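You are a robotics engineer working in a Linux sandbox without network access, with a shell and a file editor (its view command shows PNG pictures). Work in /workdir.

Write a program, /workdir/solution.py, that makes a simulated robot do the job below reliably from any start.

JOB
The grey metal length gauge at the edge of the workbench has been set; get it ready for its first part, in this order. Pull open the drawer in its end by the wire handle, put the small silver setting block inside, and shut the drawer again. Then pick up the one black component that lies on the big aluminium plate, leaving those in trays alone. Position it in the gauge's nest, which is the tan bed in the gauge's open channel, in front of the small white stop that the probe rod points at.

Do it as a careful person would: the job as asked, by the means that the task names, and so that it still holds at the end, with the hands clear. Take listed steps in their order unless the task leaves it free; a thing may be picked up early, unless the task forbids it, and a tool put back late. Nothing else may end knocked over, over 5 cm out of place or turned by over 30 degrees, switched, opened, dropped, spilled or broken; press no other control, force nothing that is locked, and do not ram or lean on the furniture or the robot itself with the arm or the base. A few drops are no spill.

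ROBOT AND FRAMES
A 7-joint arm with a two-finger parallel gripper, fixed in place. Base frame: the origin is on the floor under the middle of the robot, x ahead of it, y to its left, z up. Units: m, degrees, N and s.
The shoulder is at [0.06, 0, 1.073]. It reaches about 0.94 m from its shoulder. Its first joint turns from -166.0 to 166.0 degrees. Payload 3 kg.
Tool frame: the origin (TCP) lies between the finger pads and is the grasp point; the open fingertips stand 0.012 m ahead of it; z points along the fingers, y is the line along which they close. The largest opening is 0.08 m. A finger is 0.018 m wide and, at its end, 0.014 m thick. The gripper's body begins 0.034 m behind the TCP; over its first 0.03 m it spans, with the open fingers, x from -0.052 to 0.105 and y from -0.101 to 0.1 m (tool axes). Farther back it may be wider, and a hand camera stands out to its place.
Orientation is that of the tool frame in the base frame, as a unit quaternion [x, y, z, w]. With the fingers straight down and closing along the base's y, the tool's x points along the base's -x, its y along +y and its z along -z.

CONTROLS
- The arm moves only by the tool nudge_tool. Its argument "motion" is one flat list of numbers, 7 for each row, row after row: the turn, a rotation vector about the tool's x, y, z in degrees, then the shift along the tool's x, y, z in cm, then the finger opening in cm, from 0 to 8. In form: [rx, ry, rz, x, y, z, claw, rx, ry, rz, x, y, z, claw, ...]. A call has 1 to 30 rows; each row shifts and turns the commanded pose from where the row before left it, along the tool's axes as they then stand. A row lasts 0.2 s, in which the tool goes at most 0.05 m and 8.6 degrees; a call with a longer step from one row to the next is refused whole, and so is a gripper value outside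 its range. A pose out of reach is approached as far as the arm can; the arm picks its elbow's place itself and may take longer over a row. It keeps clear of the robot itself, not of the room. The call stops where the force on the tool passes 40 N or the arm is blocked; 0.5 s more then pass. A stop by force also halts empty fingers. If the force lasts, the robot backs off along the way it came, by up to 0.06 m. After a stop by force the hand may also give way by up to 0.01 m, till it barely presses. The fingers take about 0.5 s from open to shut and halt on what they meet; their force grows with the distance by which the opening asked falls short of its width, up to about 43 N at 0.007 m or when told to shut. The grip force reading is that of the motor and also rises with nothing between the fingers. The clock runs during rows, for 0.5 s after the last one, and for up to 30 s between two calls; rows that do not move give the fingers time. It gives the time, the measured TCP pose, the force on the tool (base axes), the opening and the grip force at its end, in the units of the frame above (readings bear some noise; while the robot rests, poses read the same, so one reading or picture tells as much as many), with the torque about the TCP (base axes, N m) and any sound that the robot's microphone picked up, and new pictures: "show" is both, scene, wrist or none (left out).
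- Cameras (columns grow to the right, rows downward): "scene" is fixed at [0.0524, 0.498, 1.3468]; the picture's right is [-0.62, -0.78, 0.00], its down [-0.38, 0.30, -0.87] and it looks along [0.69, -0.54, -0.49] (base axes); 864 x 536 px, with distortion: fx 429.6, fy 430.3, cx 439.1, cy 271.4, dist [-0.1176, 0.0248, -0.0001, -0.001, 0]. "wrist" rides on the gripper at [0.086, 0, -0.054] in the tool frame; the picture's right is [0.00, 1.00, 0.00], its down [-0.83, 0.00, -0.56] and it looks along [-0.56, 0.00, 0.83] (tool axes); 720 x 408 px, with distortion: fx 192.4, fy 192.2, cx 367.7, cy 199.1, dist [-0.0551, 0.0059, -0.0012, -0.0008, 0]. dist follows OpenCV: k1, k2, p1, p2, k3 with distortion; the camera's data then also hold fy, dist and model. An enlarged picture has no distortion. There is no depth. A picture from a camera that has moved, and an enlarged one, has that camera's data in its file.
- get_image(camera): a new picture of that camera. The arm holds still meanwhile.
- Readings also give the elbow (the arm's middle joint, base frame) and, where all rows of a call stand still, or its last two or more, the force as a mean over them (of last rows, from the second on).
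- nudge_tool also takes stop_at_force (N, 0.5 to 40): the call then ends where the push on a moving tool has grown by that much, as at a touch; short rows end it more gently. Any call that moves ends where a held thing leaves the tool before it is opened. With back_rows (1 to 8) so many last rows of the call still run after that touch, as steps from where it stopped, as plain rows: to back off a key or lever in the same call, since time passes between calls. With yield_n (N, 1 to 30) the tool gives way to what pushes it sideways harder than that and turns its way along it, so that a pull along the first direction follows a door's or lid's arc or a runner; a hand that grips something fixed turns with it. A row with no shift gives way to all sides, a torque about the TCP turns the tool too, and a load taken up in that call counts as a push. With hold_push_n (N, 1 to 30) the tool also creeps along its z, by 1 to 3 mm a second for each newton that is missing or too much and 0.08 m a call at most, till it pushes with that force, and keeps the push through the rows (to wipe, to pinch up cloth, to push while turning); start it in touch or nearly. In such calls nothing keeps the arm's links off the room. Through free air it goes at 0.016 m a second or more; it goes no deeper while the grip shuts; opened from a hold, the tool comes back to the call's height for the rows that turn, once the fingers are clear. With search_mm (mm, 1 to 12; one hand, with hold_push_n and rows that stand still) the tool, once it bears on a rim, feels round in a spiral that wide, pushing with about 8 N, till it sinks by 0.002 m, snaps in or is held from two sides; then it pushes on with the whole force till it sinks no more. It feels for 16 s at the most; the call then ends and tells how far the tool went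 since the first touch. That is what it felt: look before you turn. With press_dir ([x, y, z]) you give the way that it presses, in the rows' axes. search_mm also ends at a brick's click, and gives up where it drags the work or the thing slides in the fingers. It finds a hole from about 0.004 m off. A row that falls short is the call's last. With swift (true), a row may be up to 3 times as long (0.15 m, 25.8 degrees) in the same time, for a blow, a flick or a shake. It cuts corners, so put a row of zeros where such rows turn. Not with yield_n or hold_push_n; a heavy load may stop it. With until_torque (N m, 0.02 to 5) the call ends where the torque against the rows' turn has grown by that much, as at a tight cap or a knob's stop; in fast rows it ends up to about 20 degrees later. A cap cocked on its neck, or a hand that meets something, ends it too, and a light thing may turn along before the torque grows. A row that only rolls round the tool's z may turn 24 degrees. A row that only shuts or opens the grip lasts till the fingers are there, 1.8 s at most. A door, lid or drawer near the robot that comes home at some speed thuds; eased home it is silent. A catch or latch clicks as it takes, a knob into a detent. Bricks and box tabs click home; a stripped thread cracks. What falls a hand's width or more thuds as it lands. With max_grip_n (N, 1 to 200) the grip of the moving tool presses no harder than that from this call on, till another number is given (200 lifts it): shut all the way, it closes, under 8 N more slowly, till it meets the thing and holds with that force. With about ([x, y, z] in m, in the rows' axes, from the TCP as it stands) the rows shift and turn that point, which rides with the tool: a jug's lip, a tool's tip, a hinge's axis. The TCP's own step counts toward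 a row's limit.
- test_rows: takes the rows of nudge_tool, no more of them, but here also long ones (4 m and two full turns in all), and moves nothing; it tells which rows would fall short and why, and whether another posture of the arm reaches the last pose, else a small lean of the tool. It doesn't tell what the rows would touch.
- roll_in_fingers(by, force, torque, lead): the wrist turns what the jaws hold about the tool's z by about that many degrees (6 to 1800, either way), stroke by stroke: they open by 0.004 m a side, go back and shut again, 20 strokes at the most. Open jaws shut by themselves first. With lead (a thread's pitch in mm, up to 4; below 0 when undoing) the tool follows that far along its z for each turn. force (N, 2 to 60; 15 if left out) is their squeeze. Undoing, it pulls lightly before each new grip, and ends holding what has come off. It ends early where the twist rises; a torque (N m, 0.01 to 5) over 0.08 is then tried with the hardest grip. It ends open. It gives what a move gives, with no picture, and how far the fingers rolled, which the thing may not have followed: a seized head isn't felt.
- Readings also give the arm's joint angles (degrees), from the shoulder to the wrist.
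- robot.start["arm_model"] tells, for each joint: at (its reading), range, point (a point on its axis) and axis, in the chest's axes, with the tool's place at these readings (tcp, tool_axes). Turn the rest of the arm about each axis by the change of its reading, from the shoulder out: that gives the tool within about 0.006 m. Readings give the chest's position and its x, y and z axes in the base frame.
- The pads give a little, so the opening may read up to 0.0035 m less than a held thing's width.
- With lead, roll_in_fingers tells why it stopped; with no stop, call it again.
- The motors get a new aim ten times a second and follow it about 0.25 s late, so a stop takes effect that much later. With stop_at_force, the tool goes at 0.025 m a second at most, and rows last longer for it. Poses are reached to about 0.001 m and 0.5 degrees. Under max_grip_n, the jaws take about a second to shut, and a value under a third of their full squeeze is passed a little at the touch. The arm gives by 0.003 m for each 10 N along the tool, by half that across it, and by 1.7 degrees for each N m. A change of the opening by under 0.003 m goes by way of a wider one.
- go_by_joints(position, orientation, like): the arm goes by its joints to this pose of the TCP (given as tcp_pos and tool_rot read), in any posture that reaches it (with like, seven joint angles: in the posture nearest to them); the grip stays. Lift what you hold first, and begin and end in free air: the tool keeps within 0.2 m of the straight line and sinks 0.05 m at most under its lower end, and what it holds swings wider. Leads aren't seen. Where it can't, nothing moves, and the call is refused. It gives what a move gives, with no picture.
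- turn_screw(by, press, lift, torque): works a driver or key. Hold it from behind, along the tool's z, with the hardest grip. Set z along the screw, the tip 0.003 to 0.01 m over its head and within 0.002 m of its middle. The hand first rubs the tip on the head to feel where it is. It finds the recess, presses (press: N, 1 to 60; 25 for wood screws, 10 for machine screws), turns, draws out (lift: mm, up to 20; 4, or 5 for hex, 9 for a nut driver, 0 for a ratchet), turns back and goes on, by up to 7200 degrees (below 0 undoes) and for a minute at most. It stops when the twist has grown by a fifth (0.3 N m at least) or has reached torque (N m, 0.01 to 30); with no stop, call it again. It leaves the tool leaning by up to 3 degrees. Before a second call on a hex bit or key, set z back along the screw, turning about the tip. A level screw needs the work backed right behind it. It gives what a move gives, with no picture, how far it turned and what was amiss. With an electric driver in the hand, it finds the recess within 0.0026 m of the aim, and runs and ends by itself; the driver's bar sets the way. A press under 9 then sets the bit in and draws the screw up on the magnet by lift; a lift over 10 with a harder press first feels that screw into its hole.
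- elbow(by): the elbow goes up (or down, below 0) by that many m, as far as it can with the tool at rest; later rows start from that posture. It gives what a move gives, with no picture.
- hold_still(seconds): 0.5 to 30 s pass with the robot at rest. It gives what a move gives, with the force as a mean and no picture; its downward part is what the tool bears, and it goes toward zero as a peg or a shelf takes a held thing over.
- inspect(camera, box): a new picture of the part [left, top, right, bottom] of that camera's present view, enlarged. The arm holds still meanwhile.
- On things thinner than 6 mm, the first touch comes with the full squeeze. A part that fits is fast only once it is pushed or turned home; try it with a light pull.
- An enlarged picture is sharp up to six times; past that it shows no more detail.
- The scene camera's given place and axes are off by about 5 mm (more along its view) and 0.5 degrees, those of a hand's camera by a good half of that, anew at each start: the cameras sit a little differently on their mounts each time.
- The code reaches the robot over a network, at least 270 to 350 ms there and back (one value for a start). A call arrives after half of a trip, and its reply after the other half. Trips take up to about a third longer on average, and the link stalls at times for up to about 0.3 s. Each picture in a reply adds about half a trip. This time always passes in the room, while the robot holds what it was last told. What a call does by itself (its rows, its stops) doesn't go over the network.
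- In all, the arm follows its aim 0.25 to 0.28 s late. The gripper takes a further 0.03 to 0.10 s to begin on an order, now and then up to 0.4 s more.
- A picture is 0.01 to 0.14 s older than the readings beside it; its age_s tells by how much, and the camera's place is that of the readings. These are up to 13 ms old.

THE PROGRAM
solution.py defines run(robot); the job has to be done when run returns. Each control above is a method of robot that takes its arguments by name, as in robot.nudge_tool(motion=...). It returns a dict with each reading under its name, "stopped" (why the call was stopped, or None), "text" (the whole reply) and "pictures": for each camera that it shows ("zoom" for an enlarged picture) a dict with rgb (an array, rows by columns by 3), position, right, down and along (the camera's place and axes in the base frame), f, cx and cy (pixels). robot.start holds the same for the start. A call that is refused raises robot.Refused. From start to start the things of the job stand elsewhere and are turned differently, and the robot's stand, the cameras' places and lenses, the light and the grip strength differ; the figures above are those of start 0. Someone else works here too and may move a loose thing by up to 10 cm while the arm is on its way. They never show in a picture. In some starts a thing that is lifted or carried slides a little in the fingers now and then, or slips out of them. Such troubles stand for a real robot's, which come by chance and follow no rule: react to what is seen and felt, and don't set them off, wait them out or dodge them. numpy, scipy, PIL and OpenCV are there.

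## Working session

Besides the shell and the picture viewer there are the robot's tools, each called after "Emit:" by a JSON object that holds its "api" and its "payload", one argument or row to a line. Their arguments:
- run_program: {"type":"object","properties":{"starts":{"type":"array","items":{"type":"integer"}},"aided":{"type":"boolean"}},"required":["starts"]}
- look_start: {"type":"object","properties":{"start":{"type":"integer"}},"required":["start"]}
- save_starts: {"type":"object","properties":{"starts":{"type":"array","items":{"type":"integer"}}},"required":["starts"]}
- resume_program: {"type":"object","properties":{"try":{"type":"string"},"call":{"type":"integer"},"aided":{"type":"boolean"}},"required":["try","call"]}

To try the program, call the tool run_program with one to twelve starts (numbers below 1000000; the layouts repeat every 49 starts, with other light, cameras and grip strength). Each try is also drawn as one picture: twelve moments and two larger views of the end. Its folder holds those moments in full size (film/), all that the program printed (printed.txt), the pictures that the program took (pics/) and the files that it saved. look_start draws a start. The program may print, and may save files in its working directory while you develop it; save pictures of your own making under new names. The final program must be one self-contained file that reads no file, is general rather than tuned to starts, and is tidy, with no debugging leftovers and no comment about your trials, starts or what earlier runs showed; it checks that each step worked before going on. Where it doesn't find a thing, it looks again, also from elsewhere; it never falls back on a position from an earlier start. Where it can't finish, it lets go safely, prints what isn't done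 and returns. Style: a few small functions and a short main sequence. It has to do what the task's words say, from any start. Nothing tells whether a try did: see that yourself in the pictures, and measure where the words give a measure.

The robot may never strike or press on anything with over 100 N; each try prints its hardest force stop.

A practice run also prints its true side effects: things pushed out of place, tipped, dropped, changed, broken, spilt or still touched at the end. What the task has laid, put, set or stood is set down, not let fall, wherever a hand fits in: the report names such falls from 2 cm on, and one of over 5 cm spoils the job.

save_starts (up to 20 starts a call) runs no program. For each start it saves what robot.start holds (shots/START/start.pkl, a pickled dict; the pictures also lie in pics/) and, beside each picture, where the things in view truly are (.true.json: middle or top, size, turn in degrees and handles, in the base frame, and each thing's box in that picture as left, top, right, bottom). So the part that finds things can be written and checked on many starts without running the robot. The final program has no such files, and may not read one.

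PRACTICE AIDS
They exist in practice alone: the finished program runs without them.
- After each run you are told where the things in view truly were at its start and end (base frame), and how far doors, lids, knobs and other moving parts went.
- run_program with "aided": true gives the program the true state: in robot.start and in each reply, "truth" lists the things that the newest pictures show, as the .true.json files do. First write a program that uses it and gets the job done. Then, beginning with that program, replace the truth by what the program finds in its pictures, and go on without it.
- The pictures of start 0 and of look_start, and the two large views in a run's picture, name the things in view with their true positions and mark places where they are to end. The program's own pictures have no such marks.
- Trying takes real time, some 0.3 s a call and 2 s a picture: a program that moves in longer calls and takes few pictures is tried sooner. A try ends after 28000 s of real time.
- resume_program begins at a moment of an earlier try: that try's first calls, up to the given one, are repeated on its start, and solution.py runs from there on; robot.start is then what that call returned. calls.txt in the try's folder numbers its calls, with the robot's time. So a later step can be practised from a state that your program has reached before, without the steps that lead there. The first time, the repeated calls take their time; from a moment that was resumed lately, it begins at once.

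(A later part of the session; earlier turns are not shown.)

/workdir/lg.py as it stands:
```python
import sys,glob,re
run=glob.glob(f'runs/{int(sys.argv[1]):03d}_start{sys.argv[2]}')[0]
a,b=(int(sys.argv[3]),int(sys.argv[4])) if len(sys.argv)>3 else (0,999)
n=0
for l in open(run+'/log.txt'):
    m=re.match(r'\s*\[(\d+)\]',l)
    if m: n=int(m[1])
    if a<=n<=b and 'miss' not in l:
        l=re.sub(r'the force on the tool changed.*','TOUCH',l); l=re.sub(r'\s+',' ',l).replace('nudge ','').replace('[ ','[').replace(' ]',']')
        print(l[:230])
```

```bash
cd /workdir && for s in 1064 1067 1066 1068; do python3 lg.py 27 $s 11 21 | grep -v "pic\|coarse\|locate" | cut -c1-190; echo; done; grep -h "\[13\]" runs/02[3567]_*/log.txt | sed 's/nudge//' | cut -c1-140
```

```text
 [11] t23 [-279.4 25. 37.2] [-64.9 -26.6 46.1] F [0.7 -0.5 0.] w13.0/0 [97 4 -41 155 81 55 -28] 
 [12] t24 [-314.7 24.7 2.1] [-65.3 -27.1 45.9] F [-0.3 -0.9 -0.2] w13.0/0 [97 10 -44 157 85 59 -36] 
 [13] t28 [-303.6 24.1 -10.6] [-65.1 -26.6 46.] F [-0.1 -4.6 2.9] w12.7/0 [97 15 -42 155 88 61 -38] 
 [14] t29 [-304. 24.1 -11.1] [-65.2 -26.7 46.2] F [1.6 -0.1 0.7] w7.6/24 [96 15 -42 155 88 61 -38] stopped in row 1: the force on the tool passed its limit at 40 N (the readings are from aft
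 [15] t32 [-434.3 25.3 -11.4] [-65.3 -26.4 46.7] F [-2.4 1.3 -0.2] w7.6/23 [86 5 -51 169 72 58 -47] 
 [16] t34 [-434.4 23.6 -11.1] [-65.7 -26.3 46.2] F [1.2 -0.5 0.2] w13.7/0 [86 4 -51 169 72 57 -46] 
 [17] t35 [-444.5 26.1 1.3] [-65.7 -26.3 46.2] F [-0.4 -0.5 -0.3] w13.6/0 [84 -3 -53 172 65 53 -42] 
 [18] t36 [-409.7 25.9 37.] [-65.7 -26.4 46.1] F [-0.5 -0.1 0.8] w13.6/0 [83 -15 -48 172 59 48 -28] 
 [19] t38 [-303.1 21.9 165.9] [-64.7 -27. 46.2] F [-0.2 -0.1 -0.2] w13.6/0 [84 -27 -33 161 52 51 2] 
 [20] t42 [-179.9 26.4 165.6] [-0.1 -0. -0.2] F [0. -1.1 -0.8] w79.9/0 [91 -5 -15 136 -2 49 -13] 

 [11] t23 [-275.6 24.4 37.1] [-64.9 -26.8 46.3] F [0. 0.5 1.2] w12.8/0 [80 13 -26 142 79 59 -24] 
 [12] t24 [-314.7 25.6 0.3] [-65.3 -27. 45.7] F [1.1 0.9 0.9] w12.8/0 [77 16 -26 146 81 60 -31] 
 [13] t29 [-306.1 25.2 -12.8] [-65.2 -26.6 45.7] F [-0.2 -0.1 -0.2] w12.9/0 [77 19 -25 144 84 60 -33] 
 [14] t30 [-305.4 25.3 -11.7] [-65.1 -26.7 46.3] F [0.1 -0.4 -0.2] w7.5/24 [76 19 -24 144 84 60 -33] stopped in row 1: the force on the tool passed its limit at 40 N (the readings are from a
 [15] t33 [-435.6 25.2 -11.6] [-65. -26.8 46.4] F [-0.5 1.5 0.5] w7.5/24 [68 11 -31 158 72 60 -42] 
 [16] t35 [-435.4 25.1 -11.3] [-65. -26.8 46.4] F [0.3 1. 1.8] w13.8/1 [68 11 -31 158 72 60 -42] 
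 [17] t36 [-446.2 25.2 1.4] [-65.2 -26.8 46.3] F [-0.2 -0.4 0.2] w13.6/0 [67 7 -32 160 69 60 -40] 
 [18] t37 [-411.2 24.5 37.8] [-65.1 -26.9 46.3] F [0.5 0.8 0.3] w13.6/0 [69 0 -30 159 66 58 -30] 
 [19] t39 [-303.9 25.1 162.6] [-65. -26.8 45.7] F [0.4 0.4 -0.5] w13.6/0 [72 -11 -22 149 60 58 -4] 
 [20] t43 [-181.3 26.8 165.8] [0. 0.2 -0.1] F [0. 0.7 -0.1] w79.5/0 [80 4 -8 125 1 51 -18] 

 [11] t22 [-278.7 23.3 35.] [-64.9 -26.8 46.1] F [-0.3 -0.2 -0.3] w13.0/0 [48 9 12 148 82 49 -24] 
 [12] t24 [-315.1 23.9 1.] [-65.3 -26.8 45.7] F [0.5 -0.5 -0.1] w13.0/0 [47 12 11 151 84 49 -32] 
 [13] t28 [-304.2 25. -12.] [-65. -26.7 46.] F [-0.2 0. -0.3] w13.0/0 [50 15 8 149 86 49 -34] 
 [14] t30 [-304. 24.9 -11.8] [-65. -26.8 46.1] F [-0.2 0.5 1.6] w7.5/23 [50 15 8 149 86 49 -34] 
 [15] t33 [-435. 24.5 -11.9] [-65. -26.8 46.2] F [0.7 -0.4 1.9] w7.5/24 [41 5 2 165 78 53 -43] 
 [16] t34 [-434.9 24.4 -11.4] [-64.9 -26.9 46.] F [-0.7 0.7 2.2] w14.1/1 [41 5 2 165 77 53 -42] 
 [17] t35 [-446.7 24.5 0.5] [-65.1 -26.9 45.9] F [-0.4 -0.3 0.4] w13.1/0 [40 1 1 167 74 54 -40] 
 [18] t36 [-412.1 24.9 35.9] [-65. -27. 45.7] F [0. 0.7 0.5] w13.1/0 [43 -5 4 166 73 55 -31] 
 [19] t38 [-304.4 25.8 166.1] [-65. -26.6 46.1] F [0.7 0.5 0.4] w13.1/0 [47 -17 10 154 69 60 -4] 
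 [20] t43 [-180.1 24.4 165.3] [0.1 0. 0.] F [-0.1 -0.3 -0.7] w79.7/0 [54 3 23 127 -1 50 -12] 

 [11] t23 [-280.2 24. 33.] [-64.7 -27. 46.2] F [-0.2 -0.4 -1.1] w13.0/0 [58 12 -5 143 76 55 -24] 
 [12] t24 [-312.8 25.4 2.4] [-65.4 -26.6 46.] F [-0.4 0.5 -0.6] w13.0/0 [57 14 -6 146 78 54 -30] 
 [13] t28 [-304.1 24.6 -10.8] [-65.4 -26.6 46.] F [1.1 -2.7 2.5] w12.6/0 [57 17 -5 144 80 54 -32] 
 [14] t30 [-304.4 24.7 -11.] [-65.3 -26.7 45.9] F [0.2 -3.3 1.3] w7.6/27 [57 18 -5 144 80 54 -31] 
 [15] t33 [-432.9 25.7 -10.8] [-65.2 -26.9 46.1] F [-3.1 1.4 -0.5] w7.6/27 [48 9 -11 158 70 57 -40] 
 [16] t35 [-432.8 24.8 -10.2] [-65.2 -26.9 46.1] F [-0.6 0.2 0.3] w13.3/0 [48 9 -11 158 70 57 -40] 
 [17] t36 [-441.8 25.1 2.4] [-65.3 -26.9 46.1] F [-0.3 0.7 -0.4] w13.3/0 [47 6 -12 160 67 58 -38] 
 [18] t37 [-405.9 25.3 38.4] [-65.2 -26.9 46.] F [-0.3 1. 0.4] w13.3/0 [49 0 -10 158 66 58 -30] 
 [19] t39 [-302.9 28.3 166.4] [-65. -26.6 45.7] F [1. 0.4 -0.1] w13.3/0 [53 -11 -3 148 62 61 -5] 
 [20] t43 [-180.3 24.1 164.6] [0.1 0.2 0.2] F [-0.6 -0.7 0.1] w80.0/0 [62 5 9 124 -1 51 -18] 

  [13]  t27 [-304.6   24.   -10.8] [-65.  -26.8  45.8] F [-2.4 -1.6  2.8] w12.7/0 [ 16  23  -7 134  79  55 -26]  
  [13]  t28 [-304.1   24.   -10.5] [-65.2 -27.   45.5] F [-1.5 -0.7 -0.7] w12.9/0 [-67  28  -1 124  50  67 -28] stopped in row 18: the force
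  [13]  t30 [-303.3   23.5  -13.8] [-65.  -26.9  46. ] F [-0.5  0.9  0. ] w12.9/0 [-55  26 -34 136  81  68 -31] stopped in row 18: the force
  [13]  t28 [-303.8   25.4  -11.7] [-65.3 -26.8  45.9] F [ 0.5 -0.1 -1.1] w13.1/0 [ 65  18 -13 144  81  56 -32]  
  [13]  t29 [-303.8   27.3  -14. ] [-64.9 -26.8  45.6] F [ 0.  -0.8 -0.2] w12.7/0 [ 85  14 -19 152  97  52 -35]  
  [13]  t29 [-304.    26.6  -12.7] [-65.  -26.9  46. ] F [0.  0.  0.3] w12.6/0 [ 73  13  -6 152  96  50 -36]  
  [13]  t29 [-303.8   24.8  -12.4] [-64.8 -26.6  45.8] F [-1.8 -0.7  1.2] w12.8/0 [-78  16 -20 148  70  62 -37]  
  [13]  t30 [-303.7   23.8  -11.6] [-65.3 -27.   46. ] F [ 0.8 -2.1  1.2] w13.1/0 [ 63  32  -8 116  43  77 -32]  
  [13]  t28 [-303.7   26.7  -11.5] [-64.9 -26.9  46.1] F [ 0.1 -0.8 -0.6] w12.6/0 [ 25  12 -36 157  70  63 -42]  
  [13]  t30 [-303.3   24.6  -11.9] [-65.2 -26.8  45.9] F [ 0.2 -1.4 -0.2] w12.9/0 [ 73  22 -17 137  84  58 -28]  
  [13]  t29 [-304.5   24.7  -11.6] [-65.2 -26.8  45.6] F [-0.9  0.3  2. ] w12.9/0 [  28  -43 -119  142   33   27   -4]  
  [13]  t29 [-304.1   24.8  -11. ] [-65.1 -26.6  45.9] F [-1.4  2.2  3.4] w13.0/0 [-82  21  -7 137  74  57 -29]  
  [13]  t29 [-304.6   25.   -12.1] [-65.2 -27.   45.8] F [-2.   1.3  2.1] w13.1/0 [-74  22 -14 137  76  60 -29]  
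  [13]  t29 [-304.2   25.3  -13.3] [-65.  -26.9  46. ] F [-0.1  0.1 -0.8] w13.1/0 [-89  22   1 137  72  55 -28]  
  [13]  t29 [-304.1   25.   -11.5] [-64.6 -26.8  45.9] F [0.2 1.5 2. ] w12.7/0 [-65  18 -33 147  72  66 -38]  
  [13]  t30 [-304.8   24.7  -11.9] [-65.4 -26.9  45.7] F [ 0.7 -1.9  1.8] w13.0/0 [ 48  32   7 118  37  72 -28]  
  [13]  t28 [-303.8   23.2  -11.6] [-65.1 -27.1  45.8] F [-0.8 -1.3  1.5] w12.8/0 [ 20  12 -32 156  68  62 -41] stopped in row 17: the force
  [13]  t29 [-304.2   24.8  -11.3] [-64.9 -27.1  46. ] F [-0.1 -3.5  3. ] w13.0/0 [ 62  22  -7 137  81  54 -27]  
  [13]  t28 [-306.1   25.5  -11.5] [-65.  -26.9  46.2] F [-0.5  0.3  0.1] w13.4/0 [-32  18  -9 144  79  56 -32]  
  [13]  t28 [-303.7   25.1  -11.7] [-64.8 -27.   46.4] F [-4.2  1.2  2.9] w12.7/0 [-34  34 -18 117  69  69 -24]  
  [13]  t28 [-304.3   24.7  -12. ] [-65.2 -26.8  45.8] F [0.  0.4 0.9] w12.8/0 [-82  16 -16 147  69  61 -36]  
  [13]  t28 [-304.3   24.7  -10.8] [-64.8 -26.9  46.2] F [-2.  -2.5  3. ] w13.0/0 [-30  32  -4 116  42  75 -30]  
  [13]  t29 [-304.3   23.6  -10.8] [-65.  -26.7  45.9] F [-0.7  0.   0. ] w12.9/0 [-55  22  19 138  74  47 -26] stopped in row 17: the force
  [13]  t28 [-303.9   26.6  -12.5] [-64.8 -26.8  45.9] F [ 0.2 -0.8  1.1] w12.6/0 [ 73  13  -6 152  96  50 -36]  
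  [13]  t29 [-303.6   25.5  -13.1] [-65.  -26.9  46. ] F [-0.2  0.8 -0.1] w13.2/0 [-59  38 -41 121  78  80 -29]  
  [13]  t28 [-303.4   24.8  -12.2] [-64.8 -26.7  46. ] F [-3.3 -0.6  2.4] w12.9/0 [ 66  24 -58 152  91  71 -37]  
  [13]  t28 [-304.1   24.5  -10.7] [-65.1 -26.8  45.6] F [ 0.7 -0.1 -0.5] w12.9/0 [-91  21   2 137  71  54 -28]  
  [13]  t28 [-304.7   24.1  -12.9] [-65.  -26.8  45.9] F [-0.8 -0.4  1.2] w13.2/0 [ 60  11  -6 155  85  53 -38]  
  [13]  t29 [-303.4   24.3  -11.4] [-64.6 -26.9  46.1] F [-3.5 -2.7  2. ] w12.8/0 [ 20  17 -20 146  77  60 -35]  
  [13]  t28 [-303.6   24.1  -10.6] [-65.1 -26.6  46. ] F [-0.1 -4.6  2.9] w12.7/0 [ 97  15 -42 155  88  61 -38]  
  [13]  t28 [-305.2   24.   -11.6] [-65.4 -27.2  45.6] F [-0.3  0.3 -0.4] w13.0/0 [ 22  24 -12 134  80  57 -26]  
  [13]  t28 [-304.2   25.   -12. ] [-65.  -26.7  46. ] F [-0.2  0.  -0.3] w13.0/0 [ 50  15   8 149  86  49 -34]  
  [13]  t29 [-306.1   25.2  -12.8] [-65.2 -26.6  45.7] F [-0.2 -0.1 -0.2] w12.9/0 [ 77  19 -25 144  84  60 -33]  
  [13]  t28 [-304.1   24.6  -10.8] [-65.4 -26.6  46. ] F [ 1.1 -2.7  2.5] w12.6/0 [ 57  17  -5 144  80  54 -32]  
  [13]  t28 [-303.6   25.2  -10.5] [-65.4 -26.7  46.1] F [-1.  -3.6  2.4] w12.4/0 [ 53  24  -2 132  75  55 -26]  
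  [13]  t28 [-304.3   24.   -11.4] [-64.9 -26.9  46. ] F [-0.2 -2.1  2.2] w12.9/0 [ 25  28  -1 124  51  67 -28]  
```

```bash
cd /workdir; wc -l src/*.py; cat src/a_head.py src/b_find.py src/c_arm.py
```

```text
   97 src/a_head.py
   42 src/b_find.py
   91 src/c_arm.py
  111 src/d_see.py
   74 src/dbg.py
  148 src/e_plan.py
  183 src/f_steps.py
   17 src/x_collect.py
   23 src/x_drop.py
   20 src/x_dropb.py
   13 src/x_test.py
  819 total
"""Get the length gauge ready: setting block into its drawer, black component into its nest.

Lengths are in mm.  Once the gauge is found, everything is in its frame: the origin is the middle of
the nest's bed, x runs from the drawer toward the probe, y away from the bench, z up.
"""
from collections import namedtuple
from itertools import chain, product

import cv2
import numpy as np
from scipy.ndimage import map_coordinates
from scipy.optimize import least_squares
from scipy.spatial.transform import Rotation as Rot

NEST_HEIGHT = 832.0
CLEAR = 165.0  # from this height up the hand is clear of everything on the bench
UP = np.array([0.0, 0.0, 1.0])


class NotDone(Exception):
    """A step could not be completed."""


def turn(axis, degrees):
    return Rot.from_euler(axis, degrees, degrees=True)


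def tool(pose):
    """Orientation of a pose [x, y, z, heading, pitch, roll].  The fingers point down with the camera
    behind them; pitch leans them toward the heading, roll to the left of it."""
    return turn('ZYX', pose[3:] * [1, -1, 1]) * turn('y', 180)


def moved(pose, shift):
    return pose + np.r_[shift, 0, 0, 0]


def backed(pose, distance):
    return moved(pose, tool(pose).apply([0, 0, -distance]))


def raised(pose, z):
    return moved(pose, (z - pose[2]) * UP)


class Frame:
    """A level frame at the height of the nest."""

    def __init__(self, x=0.0, y=0.0, yaw=0.0):
        self.origin, self.yaw, self.R = np.array([x, y, NEST_HEIGHT]), yaw, turn('z', yaw)

    def to_base(self, p):
        return self.R.apply(p) + self.origin

    def from_base(self, p):
        return self.R.inv().apply(p - self.origin)


class View:
    """A picture and its camera in a frame; `mount` is the camera's shift and turn on its holder."""

    def __init__(self, pic, frame, mount=np.zeros(6)):
        axes = np.c_[pic['right'], pic['down'], pic['along']]
        self.pic, self.rgb = pic, pic['rgb']
        self.eye = frame.from_base(1000 * np.array(pic['position']) + axes @ mount[:3])
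        self.axes = frame.R.as_matrix().T @ axes @ Rot.from_rotvec(mount[3:], degrees=True).as_matrix()
        self.f, self.c = np.array([pic['f'], pic.get('fy', pic['f'])]), np.array([pic['cx'], pic['cy']])
        self.dist = np.array(pic.get('dist', np.zeros(5)), float)

    def project(self, p):
        q = (np.asarray(p, float) - self.eye) @ self.axes
        x, y = np.moveaxis(q[..., :2] / np.maximum(q[..., 2:], 1.0), -1, 0)
        k1, k2, p1, p2, _ = self.dist
        r2 = np.minimum(x * x + y * y, 6.0)
        s = 1 + k1 * r2 + k2 * r2 * r2 + 2 * (p1 * y + p2 * x)
        return np.stack([x * s + p2 * r2, y * s + p1 * r2], -1) * self.f + self.c

    def hit(self, uv, z):
        """Where the ray through a pixel meets the level z."""
        xy = cv2.undistortPoints(((np.array(uv) - self.c) / self.f).reshape(1, 1, 2), np.eye(3), self.dist)
        ray = self.axes @ np.r_[xy.ravel(), 1]
        return self.eye + ray * (z - self.eye[2]) / min(ray[2], -1e-3)

    def sample(self, image, p):
        """Values of a one-channel image at points of the scene; nan outside the picture."""
        return map_coordinates(image, np.moveaxis(self.project(p), -1, 0)[::-1], order=1, cval=np.nan)

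    def tones(self, blur=0.7):
        """Log brightness and log red-to-blue ratio."""
        rgb = cv2.GaussianBlur(self.rgb.astype(np.float32), (0, 0), blur) + 8
        return np.log(rgb.mean(2)), np.log(rgb[..., 0] / rgb[..., 2])


def grid(x0, x1, y0, y1, z, step):
    x, y = np.meshgrid(np.arange(x0, x1 + 1e-6, step), np.arange(y0, y1 + 1e-6, step))
    return np.stack([x, y, np.full(x.shape, float(z))], -1)


STICKER = np.array([-86.0, 25.6, 1.0])
# Patches of the gauge: x0, x1, y0, y1, z, then brightness and warmth against those of its cover.
LOOKS = [(-265, -190, -45, 95, 1, 0, 0), (-180, -105, -45, 95, 1, 0, 0), (-100, -88, -45, 0, 1, 0, 0),
         (-100, -88, 50, 90, 1, 0, 0), (-18, 18, -14, 14, 0, -.05, .45), (-55, 45, 52, 62, 20, .2, .25),
         (-55, 45, 28, 36, -8, -.6, .1), (-68, -57, -35, 35, -8, -.6, .1), (-20, 55, 72, 75, 42, -1.3, .1),
         (-25, 50, -52, -47, 30, -1.3, .1), (-25, 130, -180, -85, 33, .1, 0), (-25, 130, -290, -190, 33, .1, 0),
         (120, 160, -45, 80, 70, -.5, .05), (-260, -90, 125, 145, 1, -.45, 0), (-335, -312, 0, 95, 1, -.45, .1)]


def correlation(values, model):
    """Row-wise correlation with the model, skipping what is unseen and scaled down for it."""
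    seen = np.isfinite(values)
    n = np.maximum(seen.sum(-1, keepdims=True), 1)
    a, b = (np.where(seen, v - np.where(seen, v, 0).sum(-1, keepdims=True) / n, 0) for v in (values, model))
    return (a * b).sum(-1) / np.sqrt((a * a).sum(-1) * (b * b).sum(-1) + 1e-6) * np.sqrt(seen.mean(-1))


def spot_gauge(pic):
    """Score and rough frame of the gauge: each yellow spot is tried as its sticker, at every heading."""
    view = View(pic, Frame())
    light, warm = view.tones()
    yellow = warm - cv2.medianBlur(np.clip(warm * 60 + 100, 0, 255).astype(np.uint8), 31) / 60 + 100 / 60
    rows, cols = np.nonzero((yellow == cv2.dilate(yellow, np.ones((9, 9)))) & (yellow > .2) & (light > 3.4))
    points = np.array([(x, y, z) for x0, x1, y0, y1, z, *_ in LOOKS
                       for x, y in product(np.linspace(x0, x1, 4), np.linspace(y0, y1, 4))]) - STICKER
    model = np.repeat(np.array(LOOKS)[:, 5:], 16, 0)
    yaws = np.arange(0, 360, 3.0)
    fans = np.einsum('aij,nj->ani', turn('z', yaws[:, None]).as_matrix(), points)
    best = 0.0, None
    for i in np.argsort(-yellow[rows, cols])[:150]:
        patch = yellow[max(rows[i] - 12, 0):rows[i] + 13, max(cols[i] - 12, 0):cols[i] + 13]
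        v, u = np.nonzero(patch > .6 * yellow[rows[i], cols[i]])
        spot = view.hit((max(cols[i] - 12, 0) + u.mean(), max(rows[i] - 12, 0) + v.mean()), STICKER[2])
        if not 250 < np.hypot(*spot[:2]) < 1000:
            continue
        score = sum(correlation(view.sample(im, fans + spot), m) for im, m in zip((light, warm), model.T)) / 2
        k = np.argmax(score)
        if score[k] > best[0]:
            best = score[k], Frame(*(spot - turn('z', yaws[k]).apply(STICKER))[:2], yaws[k])
    return best


class Arm:
    """The robot, moved and read in the present frame."""

    def __init__(self, robot):
        self.robot, self.reply = robot, robot.start
        self.frame, self.mount, self.claw = Frame(), np.zeros(6), 80.0
        self.slack = np.zeros(3)  # how far the commanded place lies from the measured one

    def shoulder(self):
        start = self.robot.start
        return self.frame.from_base(1000 * np.add(start['chest position'], start['arm_model']['point'][1]))

    def bearing(self, p):
        x, y, _ = p[:3] - self.shoulder()
        return np.degrees(np.arctan2(y, x))

    def unwound(self, pose):
        """The pose with its heading counted within the range of the last joint."""
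        low = self.bearing(pose) - 135
        return np.r_[pose[:3], low + (pose[3] - low) % 360, pose[4:]]

    def drawn_in(self, pose, radius=680):
        """The pose brought toward the shoulder, to where the hand can take any lean."""
        outward = (pose[:3] - self.shoulder()) * [1, 1, 0]
        return moved(pose, outward * min(radius / np.linalg.norm(outward) - 1, 0))

    def pose(self):
        R = self.frame.R.inv() * Rot.from_quat(self.reply['tool_rot']) * turn('y', 180)
        p = self.frame.from_base(1000 * np.array(self.reply['tcp_pos']))
        return self.unwound(np.r_[p, R.as_euler('ZYX', degrees=True) * [1, -1, 1]])

    def width(self):
        return 1000 * self.reply['gripper_width']

    def go(self, *poses, claw=None, step=35.0, **options):
        """Move along straight lines from pose to pose; tells whether the move ran to its end."""
        self.claw = self.claw if claw is None else claw
        stops, path = [moved(self.pose(), self.slack), *map(self.unwound, poses)], []
        for a, b in zip(stops, stops[1:]):
            path += list(np.linspace(a, b, int(max(np.linalg.norm((b - a)[:3]) / step, np.abs(b - a)[3:].sum() / 8)) + 2))
        rows = [np.r_[(tool(a).inv() * tool(b)).as_rotvec(degrees=True), tool(a).inv().apply((b - a)[:3]) / 10,
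                      self.claw / 10] for a, b in zip(path, path[1:])]
        for i in range(0, len(rows), 30):
            self.reply = self.robot.nudge_tool(motion=np.concatenate(rows[i:i + 30]).tolist(), **options)
            if self.reply['stopped']:
                break
        miss = (stops[-1] - self.pose())[:3]
        arrived = not self.reply['stopped'] and np.linalg.norm(miss) < 8
        self.slack = .7 * np.clip(miss, -2, 2) * arrived
        return arrived

    def travel(self, *poses, **options):
        for pose in poses:
            if not self.go(pose, **options):
                raise NotDone(f'the arm did not get through ({self.reply["stopped"] or "out of reach"})')

    def touch(self, pose, force=3):
        """Creep toward a pose; tells whether something was met on the way."""
        self.go(pose, step=1, stop_at_force=force)
        return bool(self.reply['stopped'])

    def fingers(self, claw, force=200):
        self.claw = claw
        self.reply = self.robot.nudge_tool(motion=[0, 0, 0, 0, 0, 0, claw / 10] * 3, max_grip_n=force)

    def rise(self):
        if self.pose()[2] < CLEAR - 10:
            self.go(raised(self.pose(), CLEAR))

    def camera(self):
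        """The wrist camera where it is now, without a new picture."""
        start = self.robot.start
        pic = dict(start['pictures']['wrist'])
        since = Rot.from_quat(self.reply['tool_rot']) * Rot.from_quat(start['tool_rot']).inv()
        pic['position'] = self.reply['tcp_pos'] + since.apply(np.subtract(pic['position'], start['tcp_pos']))
        pic.update({axis: since.apply(np.array(pic[axis])) for axis in ('right', 'down', 'along')})
        return View(pic, self.frame, self.mount)

    def look(self, area=None, rim=22):
        """A wrist picture; with an area (x0, x1, y0, y1, level), enlarged round it."""
        if area is None:
            return View(self.robot.get_image(camera='wrist')['pictures']['wrist'], self.frame, self.mount)
        camera, (x0, x1, y0, y1, level) = self.camera(), area
        size = np.array(camera.rgb.shape[1::-1])
        uv = np.clip(camera.project(list(product((x0 - rim, x1 + rim), (y0 - rim, y1 + rim), (level, level + 9)))), 0, size)
        half = size * np.clip((np.ptp(uv, axis=0) / size).max(), 1 / 6, 1) / 2
        centre = np.clip((uv.min(0) + uv.max(0)) / 2, half, size - half)
        box = np.r_[centre - half, centre + half].round().astype(int).tolist()
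        return View(self.robot.inspect(camera='wrist', box=box)['pictures']['zoom'], self.frame, self.mount)
```

```bash
cd /workdir; cat src/d_see.py src/e_plan.py
```

```text
SCREWS = np.array([[-78.4, 97.3, 1], [-166.9, 99.7, 1], [-263.5, 96.8, 1], [-264.2, -53.2, 1]])


def flatten(view, image, plane):
    """The picture laid onto a grid of points, with its middle tone where it shows nothing."""
    flat = view.sample(image, plane)
    return np.nan_to_num(flat, nan=np.nanmedian(flat) if np.isfinite(flat).any() else 0).astype(np.float32)


def disc(radius):
    x = np.arange(-int(radius) - 1, int(radius) + 2)
    return np.clip(radius + .5 - np.hypot(x, x[:, None]), 0, 1).astype(np.float32)


def landmarks(view, leeway):
    """The sticker and the cover's screws, as pairs of known place and pixel."""
    light, warm = view.tones()
    found, step = [], .25
    for mark in [STICKER, *SCREWS]:
        plane = mark + grid(-28, 28, -28, 28, 0, step)
        if mark is STICKER:
            flat = flatten(view, warm, plane)
            strength = cv2.blur(np.minimum(flat - np.median(flat), .7), (int(10 / step) + 1, int(22 / step) + 1))
        else:
            dark = cv2.morphologyEx(flatten(view, light, plane), cv2.MORPH_BLACKHAT, np.uint8(disc(5 / step) > .5))
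            strength = cv2.filter2D(dark, -1, disc(3.3 / step) / disc(3.3 / step).sum())
        strength = cv2.GaussianBlur(strength, (0, 0), .7 / step) * (np.linalg.norm(plane - mark, axis=2) < leeway)
        if strength.max() > .15:
            found.append((mark, view.project(plane.reshape(-1, 3)[strength.argmax()])))
    return found


def survey(pics, frame):
    """The gauge's frame and the camera's mount that best explain the landmarks, and how many fit."""
    def misses(x):
        views = [View(pic, Frame(*x[:3]), x[3:]) for pic in pics]
        return np.array([(view.hit(uv, mark[2]) - mark)[:2] for view, marks in zip(views, seen) for mark, uv in marks])

    x = np.r_[frame.origin[:2], frame.yaw, np.zeros(6)]
    for leeway, scale in ((14, 3), (6, 1), (2.5, .4)):
        seen = [landmarks(View(pic, Frame(*x[:3]), x[3:]), leeway) for pic in pics]
        x = least_squares(lambda x: np.r_[misses(x).ravel(), x[3:6] / 10, x[6:]], x, loss='cauchy', f_scale=scale).x
    return Frame(*x[:3]), x[3:], int((np.abs(misses(x)).reshape(-1, 2).max(1) < .8).sum())


# gap: how far over its foot the fingertips hold it; sure: the outline's score from which it counts as seen
Thing = namedtuple('Thing', 'name length width height gap dark sure')
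Spot = namedtuple('Spot', 'foot yaw score')
BLOCK = Thing('setting block', 26, 20, 9, 4, False, .6)
COMPONENT = Thing('component', 25.5, 23.5, 6, 1.2, True, .53)


def around(p, reach):
    return p[0] - reach, p[0] + reach, p[1] - reach, p[1] + reach, p[2]


def best_outline(view, light, thing, area, step, yaws):
    """The place in an area (x0, x1, y0, y1, level) where the thing's four edges show best."""
    x0, x1, y0, y1, level = area
    rim = 20
    plane = grid(x0 - rim, x1 + rim, y0 - rim, y1 + rim, level, step)
    low, top = (flatten(view, light, plane + z * UP) for z in (0, thing.height))
    if thing.dark:
        low, top = (cv2.morphologyEx(f, cv2.MORPH_OPEN, np.uint8(disc(3.2 / step) > .5)) for f in (low, top))
    window, inner = grid(-rim, rim, -rim, rim, 0, step), (slice(int(rim / step), -int(rim / step)),) * 2
    best = Spot(None, 0, -1)
    for yaw in yaws:
        score = 0
        for side in range(4):
            out, along = turn('z', yaw + 90 * side).as_matrix().T[:2]
            depth, span = (thing.width, thing.length) if side % 2 else (thing.length, thing.width)
            u = (window @ out - depth / 2) / (.3 + .8 * step)
            kernel = u * np.exp(-u * u / 2) * (np.abs(window @ along) < span / 2 - 1)
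            kernel = np.where(u > 0, kernel / kernel[u > 0].sum(), kernel / -kernel[u < 0].sum())
            edge = cv2.filter2D(top if thing.dark else -top, -1, kernel)
            if thing.dark:  # a side that faces the camera is as dark as the top, and shows the foot's edge
                edge = np.where((view.eye - plane) @ out > depth / 2, cv2.filter2D(low, -1, kernel), edge)
            score = score + np.sqrt(np.clip(edge[inner], 0, 1)) / 4
        if score.max() > best.score:
            best = Spot(plane[inner].reshape(-1, 3)[score.argmax()], yaw, score.max())
    return best


def tabs(view, light, foot, yaw):
    """How clearly the component's three bright tabs, 7 mm apart, show at the end that faces this way."""
    end = grid(7, 14, -10.5, 10.5, COMPONENT.height, .5)
    flat = flatten(view, light, foot + end @ turn('z', yaw).as_matrix().T)
    wave = np.exp(2j * np.pi * end[:, 0, 1] / 7) * np.hanning(len(end))
    return np.abs(wave @ cv2.blur(flat - flat.mean(0), (4, 1))).max()


def locate(view, thing, area):
    """Where the thing lies in the area, with the heading of its length; None if it isn't there."""
    light = view.tones()[0]
    foot, yaw, score = best_outline(view, light, thing, area, 1, np.arange(0, 180, 6))
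    if score < thing.sure:
        return None
    if thing is COMPONENT:
        yaw = max(yaw + np.arange(0, 360, 90), key=lambda yaw: tabs(view, light, foot, yaw))
    return best_outline(view, light, thing, around(foot, 3), .25, yaw + np.arange(-8, 9))


def bed_middle(view):
    """How far to the side of its reckoned place the nest's tan bed shows."""
    plane = grid(-48, 42, -27, 27, 0, .1)
    warmth = np.median(flatten(view, view.tones()[1], plane), axis=1)
    y = plane[warmth > (warmth.max() + warmth.min()) / 2, 0, 1]
    return (y.min() + y.max()) / 2 if y.size and abs(np.ptp(y) - 46) < 2 else 0



# Level areas x0, x1, y0, y1, z.
COVER, PLATE, CHANNEL = (-272, -88, -52, 102, 1), (-35, 145, -298, -72, 33), (-50, 45, -36, 36, 0)
RAILS = np.array([0.0, 0.0, 3.0])  # the nest, at the height of the side rails on which the fingertips land
CORNER = np.array([-12.0, -100.0, 33.0])  # the part of the plate that is easiest to reach
# What stands round the work, as boxes x0, x1, y0, y1, top.
OBSTACLES = np.array([
    (-278, -75, -55, 104, 1), (-82, -76, -52, 92, 7),                   # cover and its rod
    (-39, -24, -20, 20, 8), (29, 111, -12, 12, 7), (-67, 55, 45, 68, 21),  # stop, probe, bar in the channel
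    (-29, 66, 70, 77, 48), (-34, 61, -56, -43, 34),                     # black walls
    (59, 113, -56, -50, 66), (59, 113, 83, 90, 66), (111, 200, -56, 90, 71),  # grey walls and tower
    (-40, 147, -365, -67, 33), (58, 66, -77, -69, 38),                  # plate and its screw
    (-28, 70, -345, -305, 44), (-130, -10, -420, -305, 135), (-10, 200, -380, -322, 68),  # nipper, hose
    (-180, -95, -400, -280, 108), (-225, -45, -300, -57, 15)])          # bristles, trays
# Points on the hand's body, wrist and camera, in the tool's frame.
BODY = np.array([(s * x, y, z) for y in np.linspace(-101, 101, 35) for s in (1, -1)
                 for x, z in ((5, -34), (16, -34), (23, -55), (31, -100))]
                + [(55 * np.cos(a), 55 * np.sin(a), -125) for a in np.arange(16) * np.pi / 8]
                + [(x, y, z) for y in (-16, -8, 0, 8, 16)
                   for x, z in ((-52, -41), (-52, -64), (73, -65), (85, -56), (97, -48), (106, -61))])
UPPER_ARM, FOREARM, WRIST_BACK, WRIST_ASIDE = 326.6, 392.8, 207.0, 88.0
# Which side of a thing the hand faces, its turn against that side, its lean, how far it stays short of the
# thing's middle, and how much wider than the thing it opens.
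Grasp = namedtuple('Grasp', 'quarter twist pitch roll shift spare')
# Where the fingertips come down, their opening, and the poses that follow.
Move = namedtuple('Move', 'pose claw way')


def clearance(points, boxes):
    p = points[:, None]
    return np.max([boxes[:, 0] - p[..., 0], p[..., 0] - boxes[:, 1], boxes[:, 2] - p[..., 1],
                   p[..., 1] - boxes[:, 3], p[..., 2] - boxes[:, 4]], 0).min()


def fits(arm, pose, claw, level):
    """Whether the arm reaches a pose at ease, and the hand over that level touches nothing else."""
    R, shoulder = tool(pose), arm.shoulder()
    last_joint = np.radians(np.arange(-200, 111, 5))
    wrists = pose[:3] - R.apply(np.c_[-WRIST_ASIDE * np.cos(last_joint), WRIST_ASIDE * np.sin(last_joint),
                                      np.full(len(last_joint), WRIST_BACK)])
    spans = np.linalg.norm(wrists - shoulder, axis=1)
    nearest, span = spans.argmin(), spans.min()
    if span > UPPER_ARM + FOREARM - 3 or nearest in (0, len(spans) - 1):
        return False
    line = (wrists[nearest] - shoulder) / span
    sag = np.arccos((span ** 2 + FOREARM ** 2 - UPPER_ARM ** 2) / (2 * span * FOREARM))
    above = UP - line * line[2]
    forearm = np.cos(sag) * line - np.sin(sag) * above / np.linalg.norm(above)
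    if forearm @ R.apply(UP) > np.cos(np.radians(15)):
        return False
    fingers = [(x, s * (claw / 2 + y), z) for s in (1, -1) for x in (-9, 0, 9)
               for y, z in ((0, 12), (7, 12), (14, 12), (15, -6), (21, -15), (26, -24))]
    body = np.r_[pose[:3] + R.apply(BODY), wrists[nearest] + grid(-30, 30, -30, 30, -55, 30).reshape(-1, 3)]
    return min(clearance(body, OBSTACLES),
               clearance(pose[:3] + R.apply(fingers), OBSTACLES[OBSTACLES[:, 4] > level + 1])) > 2.5


def way_fits(arm, poses, claw, level):
    poses = [arm.unwound(pose) for pose in poses]
    return (all(fits(arm, pose, claw, level) for pose in poses) and
            all(fits(arm, pose, claw, level) for a, b in zip(poses, poses[1:]) for pose in np.linspace(a, b, 9)[1:-1]))


def hold_pose(spot, grasp):
    """The pose in which the fingertips stand on the ground on both sides of a thing."""
    heading = spot.yaw + 90 * grasp.quarter + grasp.twist
    lean, roll = np.radians([grasp.pitch, grasp.roll])
    ahead = 9 * np.clip(grasp.pitch / 35, -1, 1) * np.cos(lean) - 12 * np.sin(lean) - grasp.shift * np.sign(lean)
    height = 12 * np.cos(lean) + 9 * abs(np.sin(lean)) + 25 * abs(np.sin(roll))
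    place = spot.foot + turn('z', heading).apply([ahead, -11 * np.sin(roll), height])
    return np.r_[place, heading, grasp.pitch, grasp.roll]


def opening(thing, grasp):
    return (thing.length if grasp.quarter % 2 else thing.width) + grasp.spare + abs(grasp.twist) * .3


def way_in(pose):
    """From a clear height by way of the place for a close look down to a pose."""
    return [raised(backed(pose, 55), CLEAR), backed(pose, 55), moved(pose, 12 * UP), pose]


def grasps(arm, thing, spot, quarters=range(4), twists=(0,), lean=0):
    """The ways to grip a thing that fit, the plainest first."""
    def cost(grasp):
        swing = abs(arm.unwound(hold_pose(spot, grasp))[3] - arm.bearing(spot.foot))
        return np.abs(grasp[1:]) @ [4, 1, 4, 3, -8] + 6 * (grasp.quarter % 2) + swing / 20

    ways = product(quarters, twists, range(-lean, lean + 1, 5), (0, -4, 4), (0, 6), (12, 7))
    for grasp in sorted((Grasp(*way) for way in ways), key=cost):
        if way_fits(arm, way_in(hold_pose(spot, grasp))[::-1], opening(thing, grasp), spot.foot[2]):
            yield grasp


def plan_block(arm, spot, tray):
    """Take the block and carry it low over the cover and down into the tray."""
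    for grasp in grasps(arm, BLOCK, spot):
        pose = hold_pose(spot, grasp)
        above = np.r_[tray[:2], pose[2] + 11, 0, 0, 0]
        way = [raised(pose, above[2]), np.r_[-250, above[1:]], above, raised(above, tray[2] + 26)]
        return Move(pose, opening(BLOCK, grasp), way)
    raise NotDone('the hand cannot get at the setting block')


def carry_way(arm, pose, goal, level):
    """The lowest way that fits from a pose over the plate's corner and down to a goal on a level; or None."""
    if way_fits(arm, way_in(goal), 32, level):
        for z in max(pose[2], goal[2] - level + PLATE[4]) + np.array([10, 20, 40, 70]):
            way = [raised(pose, z), np.r_[CORNER[:2], z, goal[3], pose[4], 0], raised(goal, z)]
            if way_fits(arm, way, 26, -np.inf):
                return way + [moved(goal, 10 * UP)]


def plan_component(arm, spot):
    """Carry the component lengthwise into the nest if one grasp does for both places; else onto the plate's
    corner, turned so that the next grasp will.  Where there is no room to grip it, slide it."""
    if spot.foot[2] == CHANNEL[4]:
        return plan_slide(arm, spot, -spot.foot, -np.clip(askew(spot), -25, 25))
    direct = ((grasp, grasp._replace(pitch=grasp.pitch - ease, roll=roll), Spot(RAILS, yaw, 1))
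              for grasp in grasps(arm, COMPONENT, spot, quarters=(0, 2), lean=25)
              for ease in (0, 5, -5, 10, -10) for roll in (0, 3, -3, 5, -5) for yaw in (0, 180))
    staged = ((grasp, grasp._replace(twist=0, roll=0), Spot(CORNER, yaw + flip, 1))
              for grasp in grasps(arm, COMPONENT, spot, twists=(0, -8, 8, -16, 16, -24, 24), lean=50)
              for yaw in (0, -20, 20, -40, 40, -60, 60, -80, 80) for flip in (0, 180))
    for grasp, release, goal in chain(direct, staged):
        pose = hold_pose(spot, grasp)
        way = carry_way(arm, pose, hold_pose(goal, release), goal.foot[2])
        if way:
            return Move(pose, opening(COMPONENT, grasp), way)
    inward = np.array([10, -160, PLATE[4]]) - spot.foot
    return plan_slide(arm, spot, 45 * inward / np.linalg.norm(inward), 0)


def askew(spot):
    return (spot.yaw + 90) % 180 - 90


def plan_slide(arm, spot, shift, spin):
    """Set the shut fingertips on top of the component, and shift and spin it where it lies."""
    top = Spot(spot.foot + COMPONENT.height * UP, arm.bearing(spot.foot), 1)
    goal = Spot(top.foot + shift, top.yaw + spin, 1)
    for roll, short, lean, twist, side in product((0, 4, -4, 8, -8), (0, 6), range(0, 51, 3),
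                                                  sorted(range(-90, 91, 5), key=abs), (1, -1)):
        pose, end = (hold_pose(place, Grasp(1 - side, twist, side * lean, roll, short, 0)) for place in (top, goal))
        if way_fits(arm, way_in(pose)[::-1], 0, top.foot[2]) and way_fits(arm, [pose, end], 0, top.foot[2]):
            return Move(pose, 0, [end])
    raise NotDone('the hand cannot get at the component')
```

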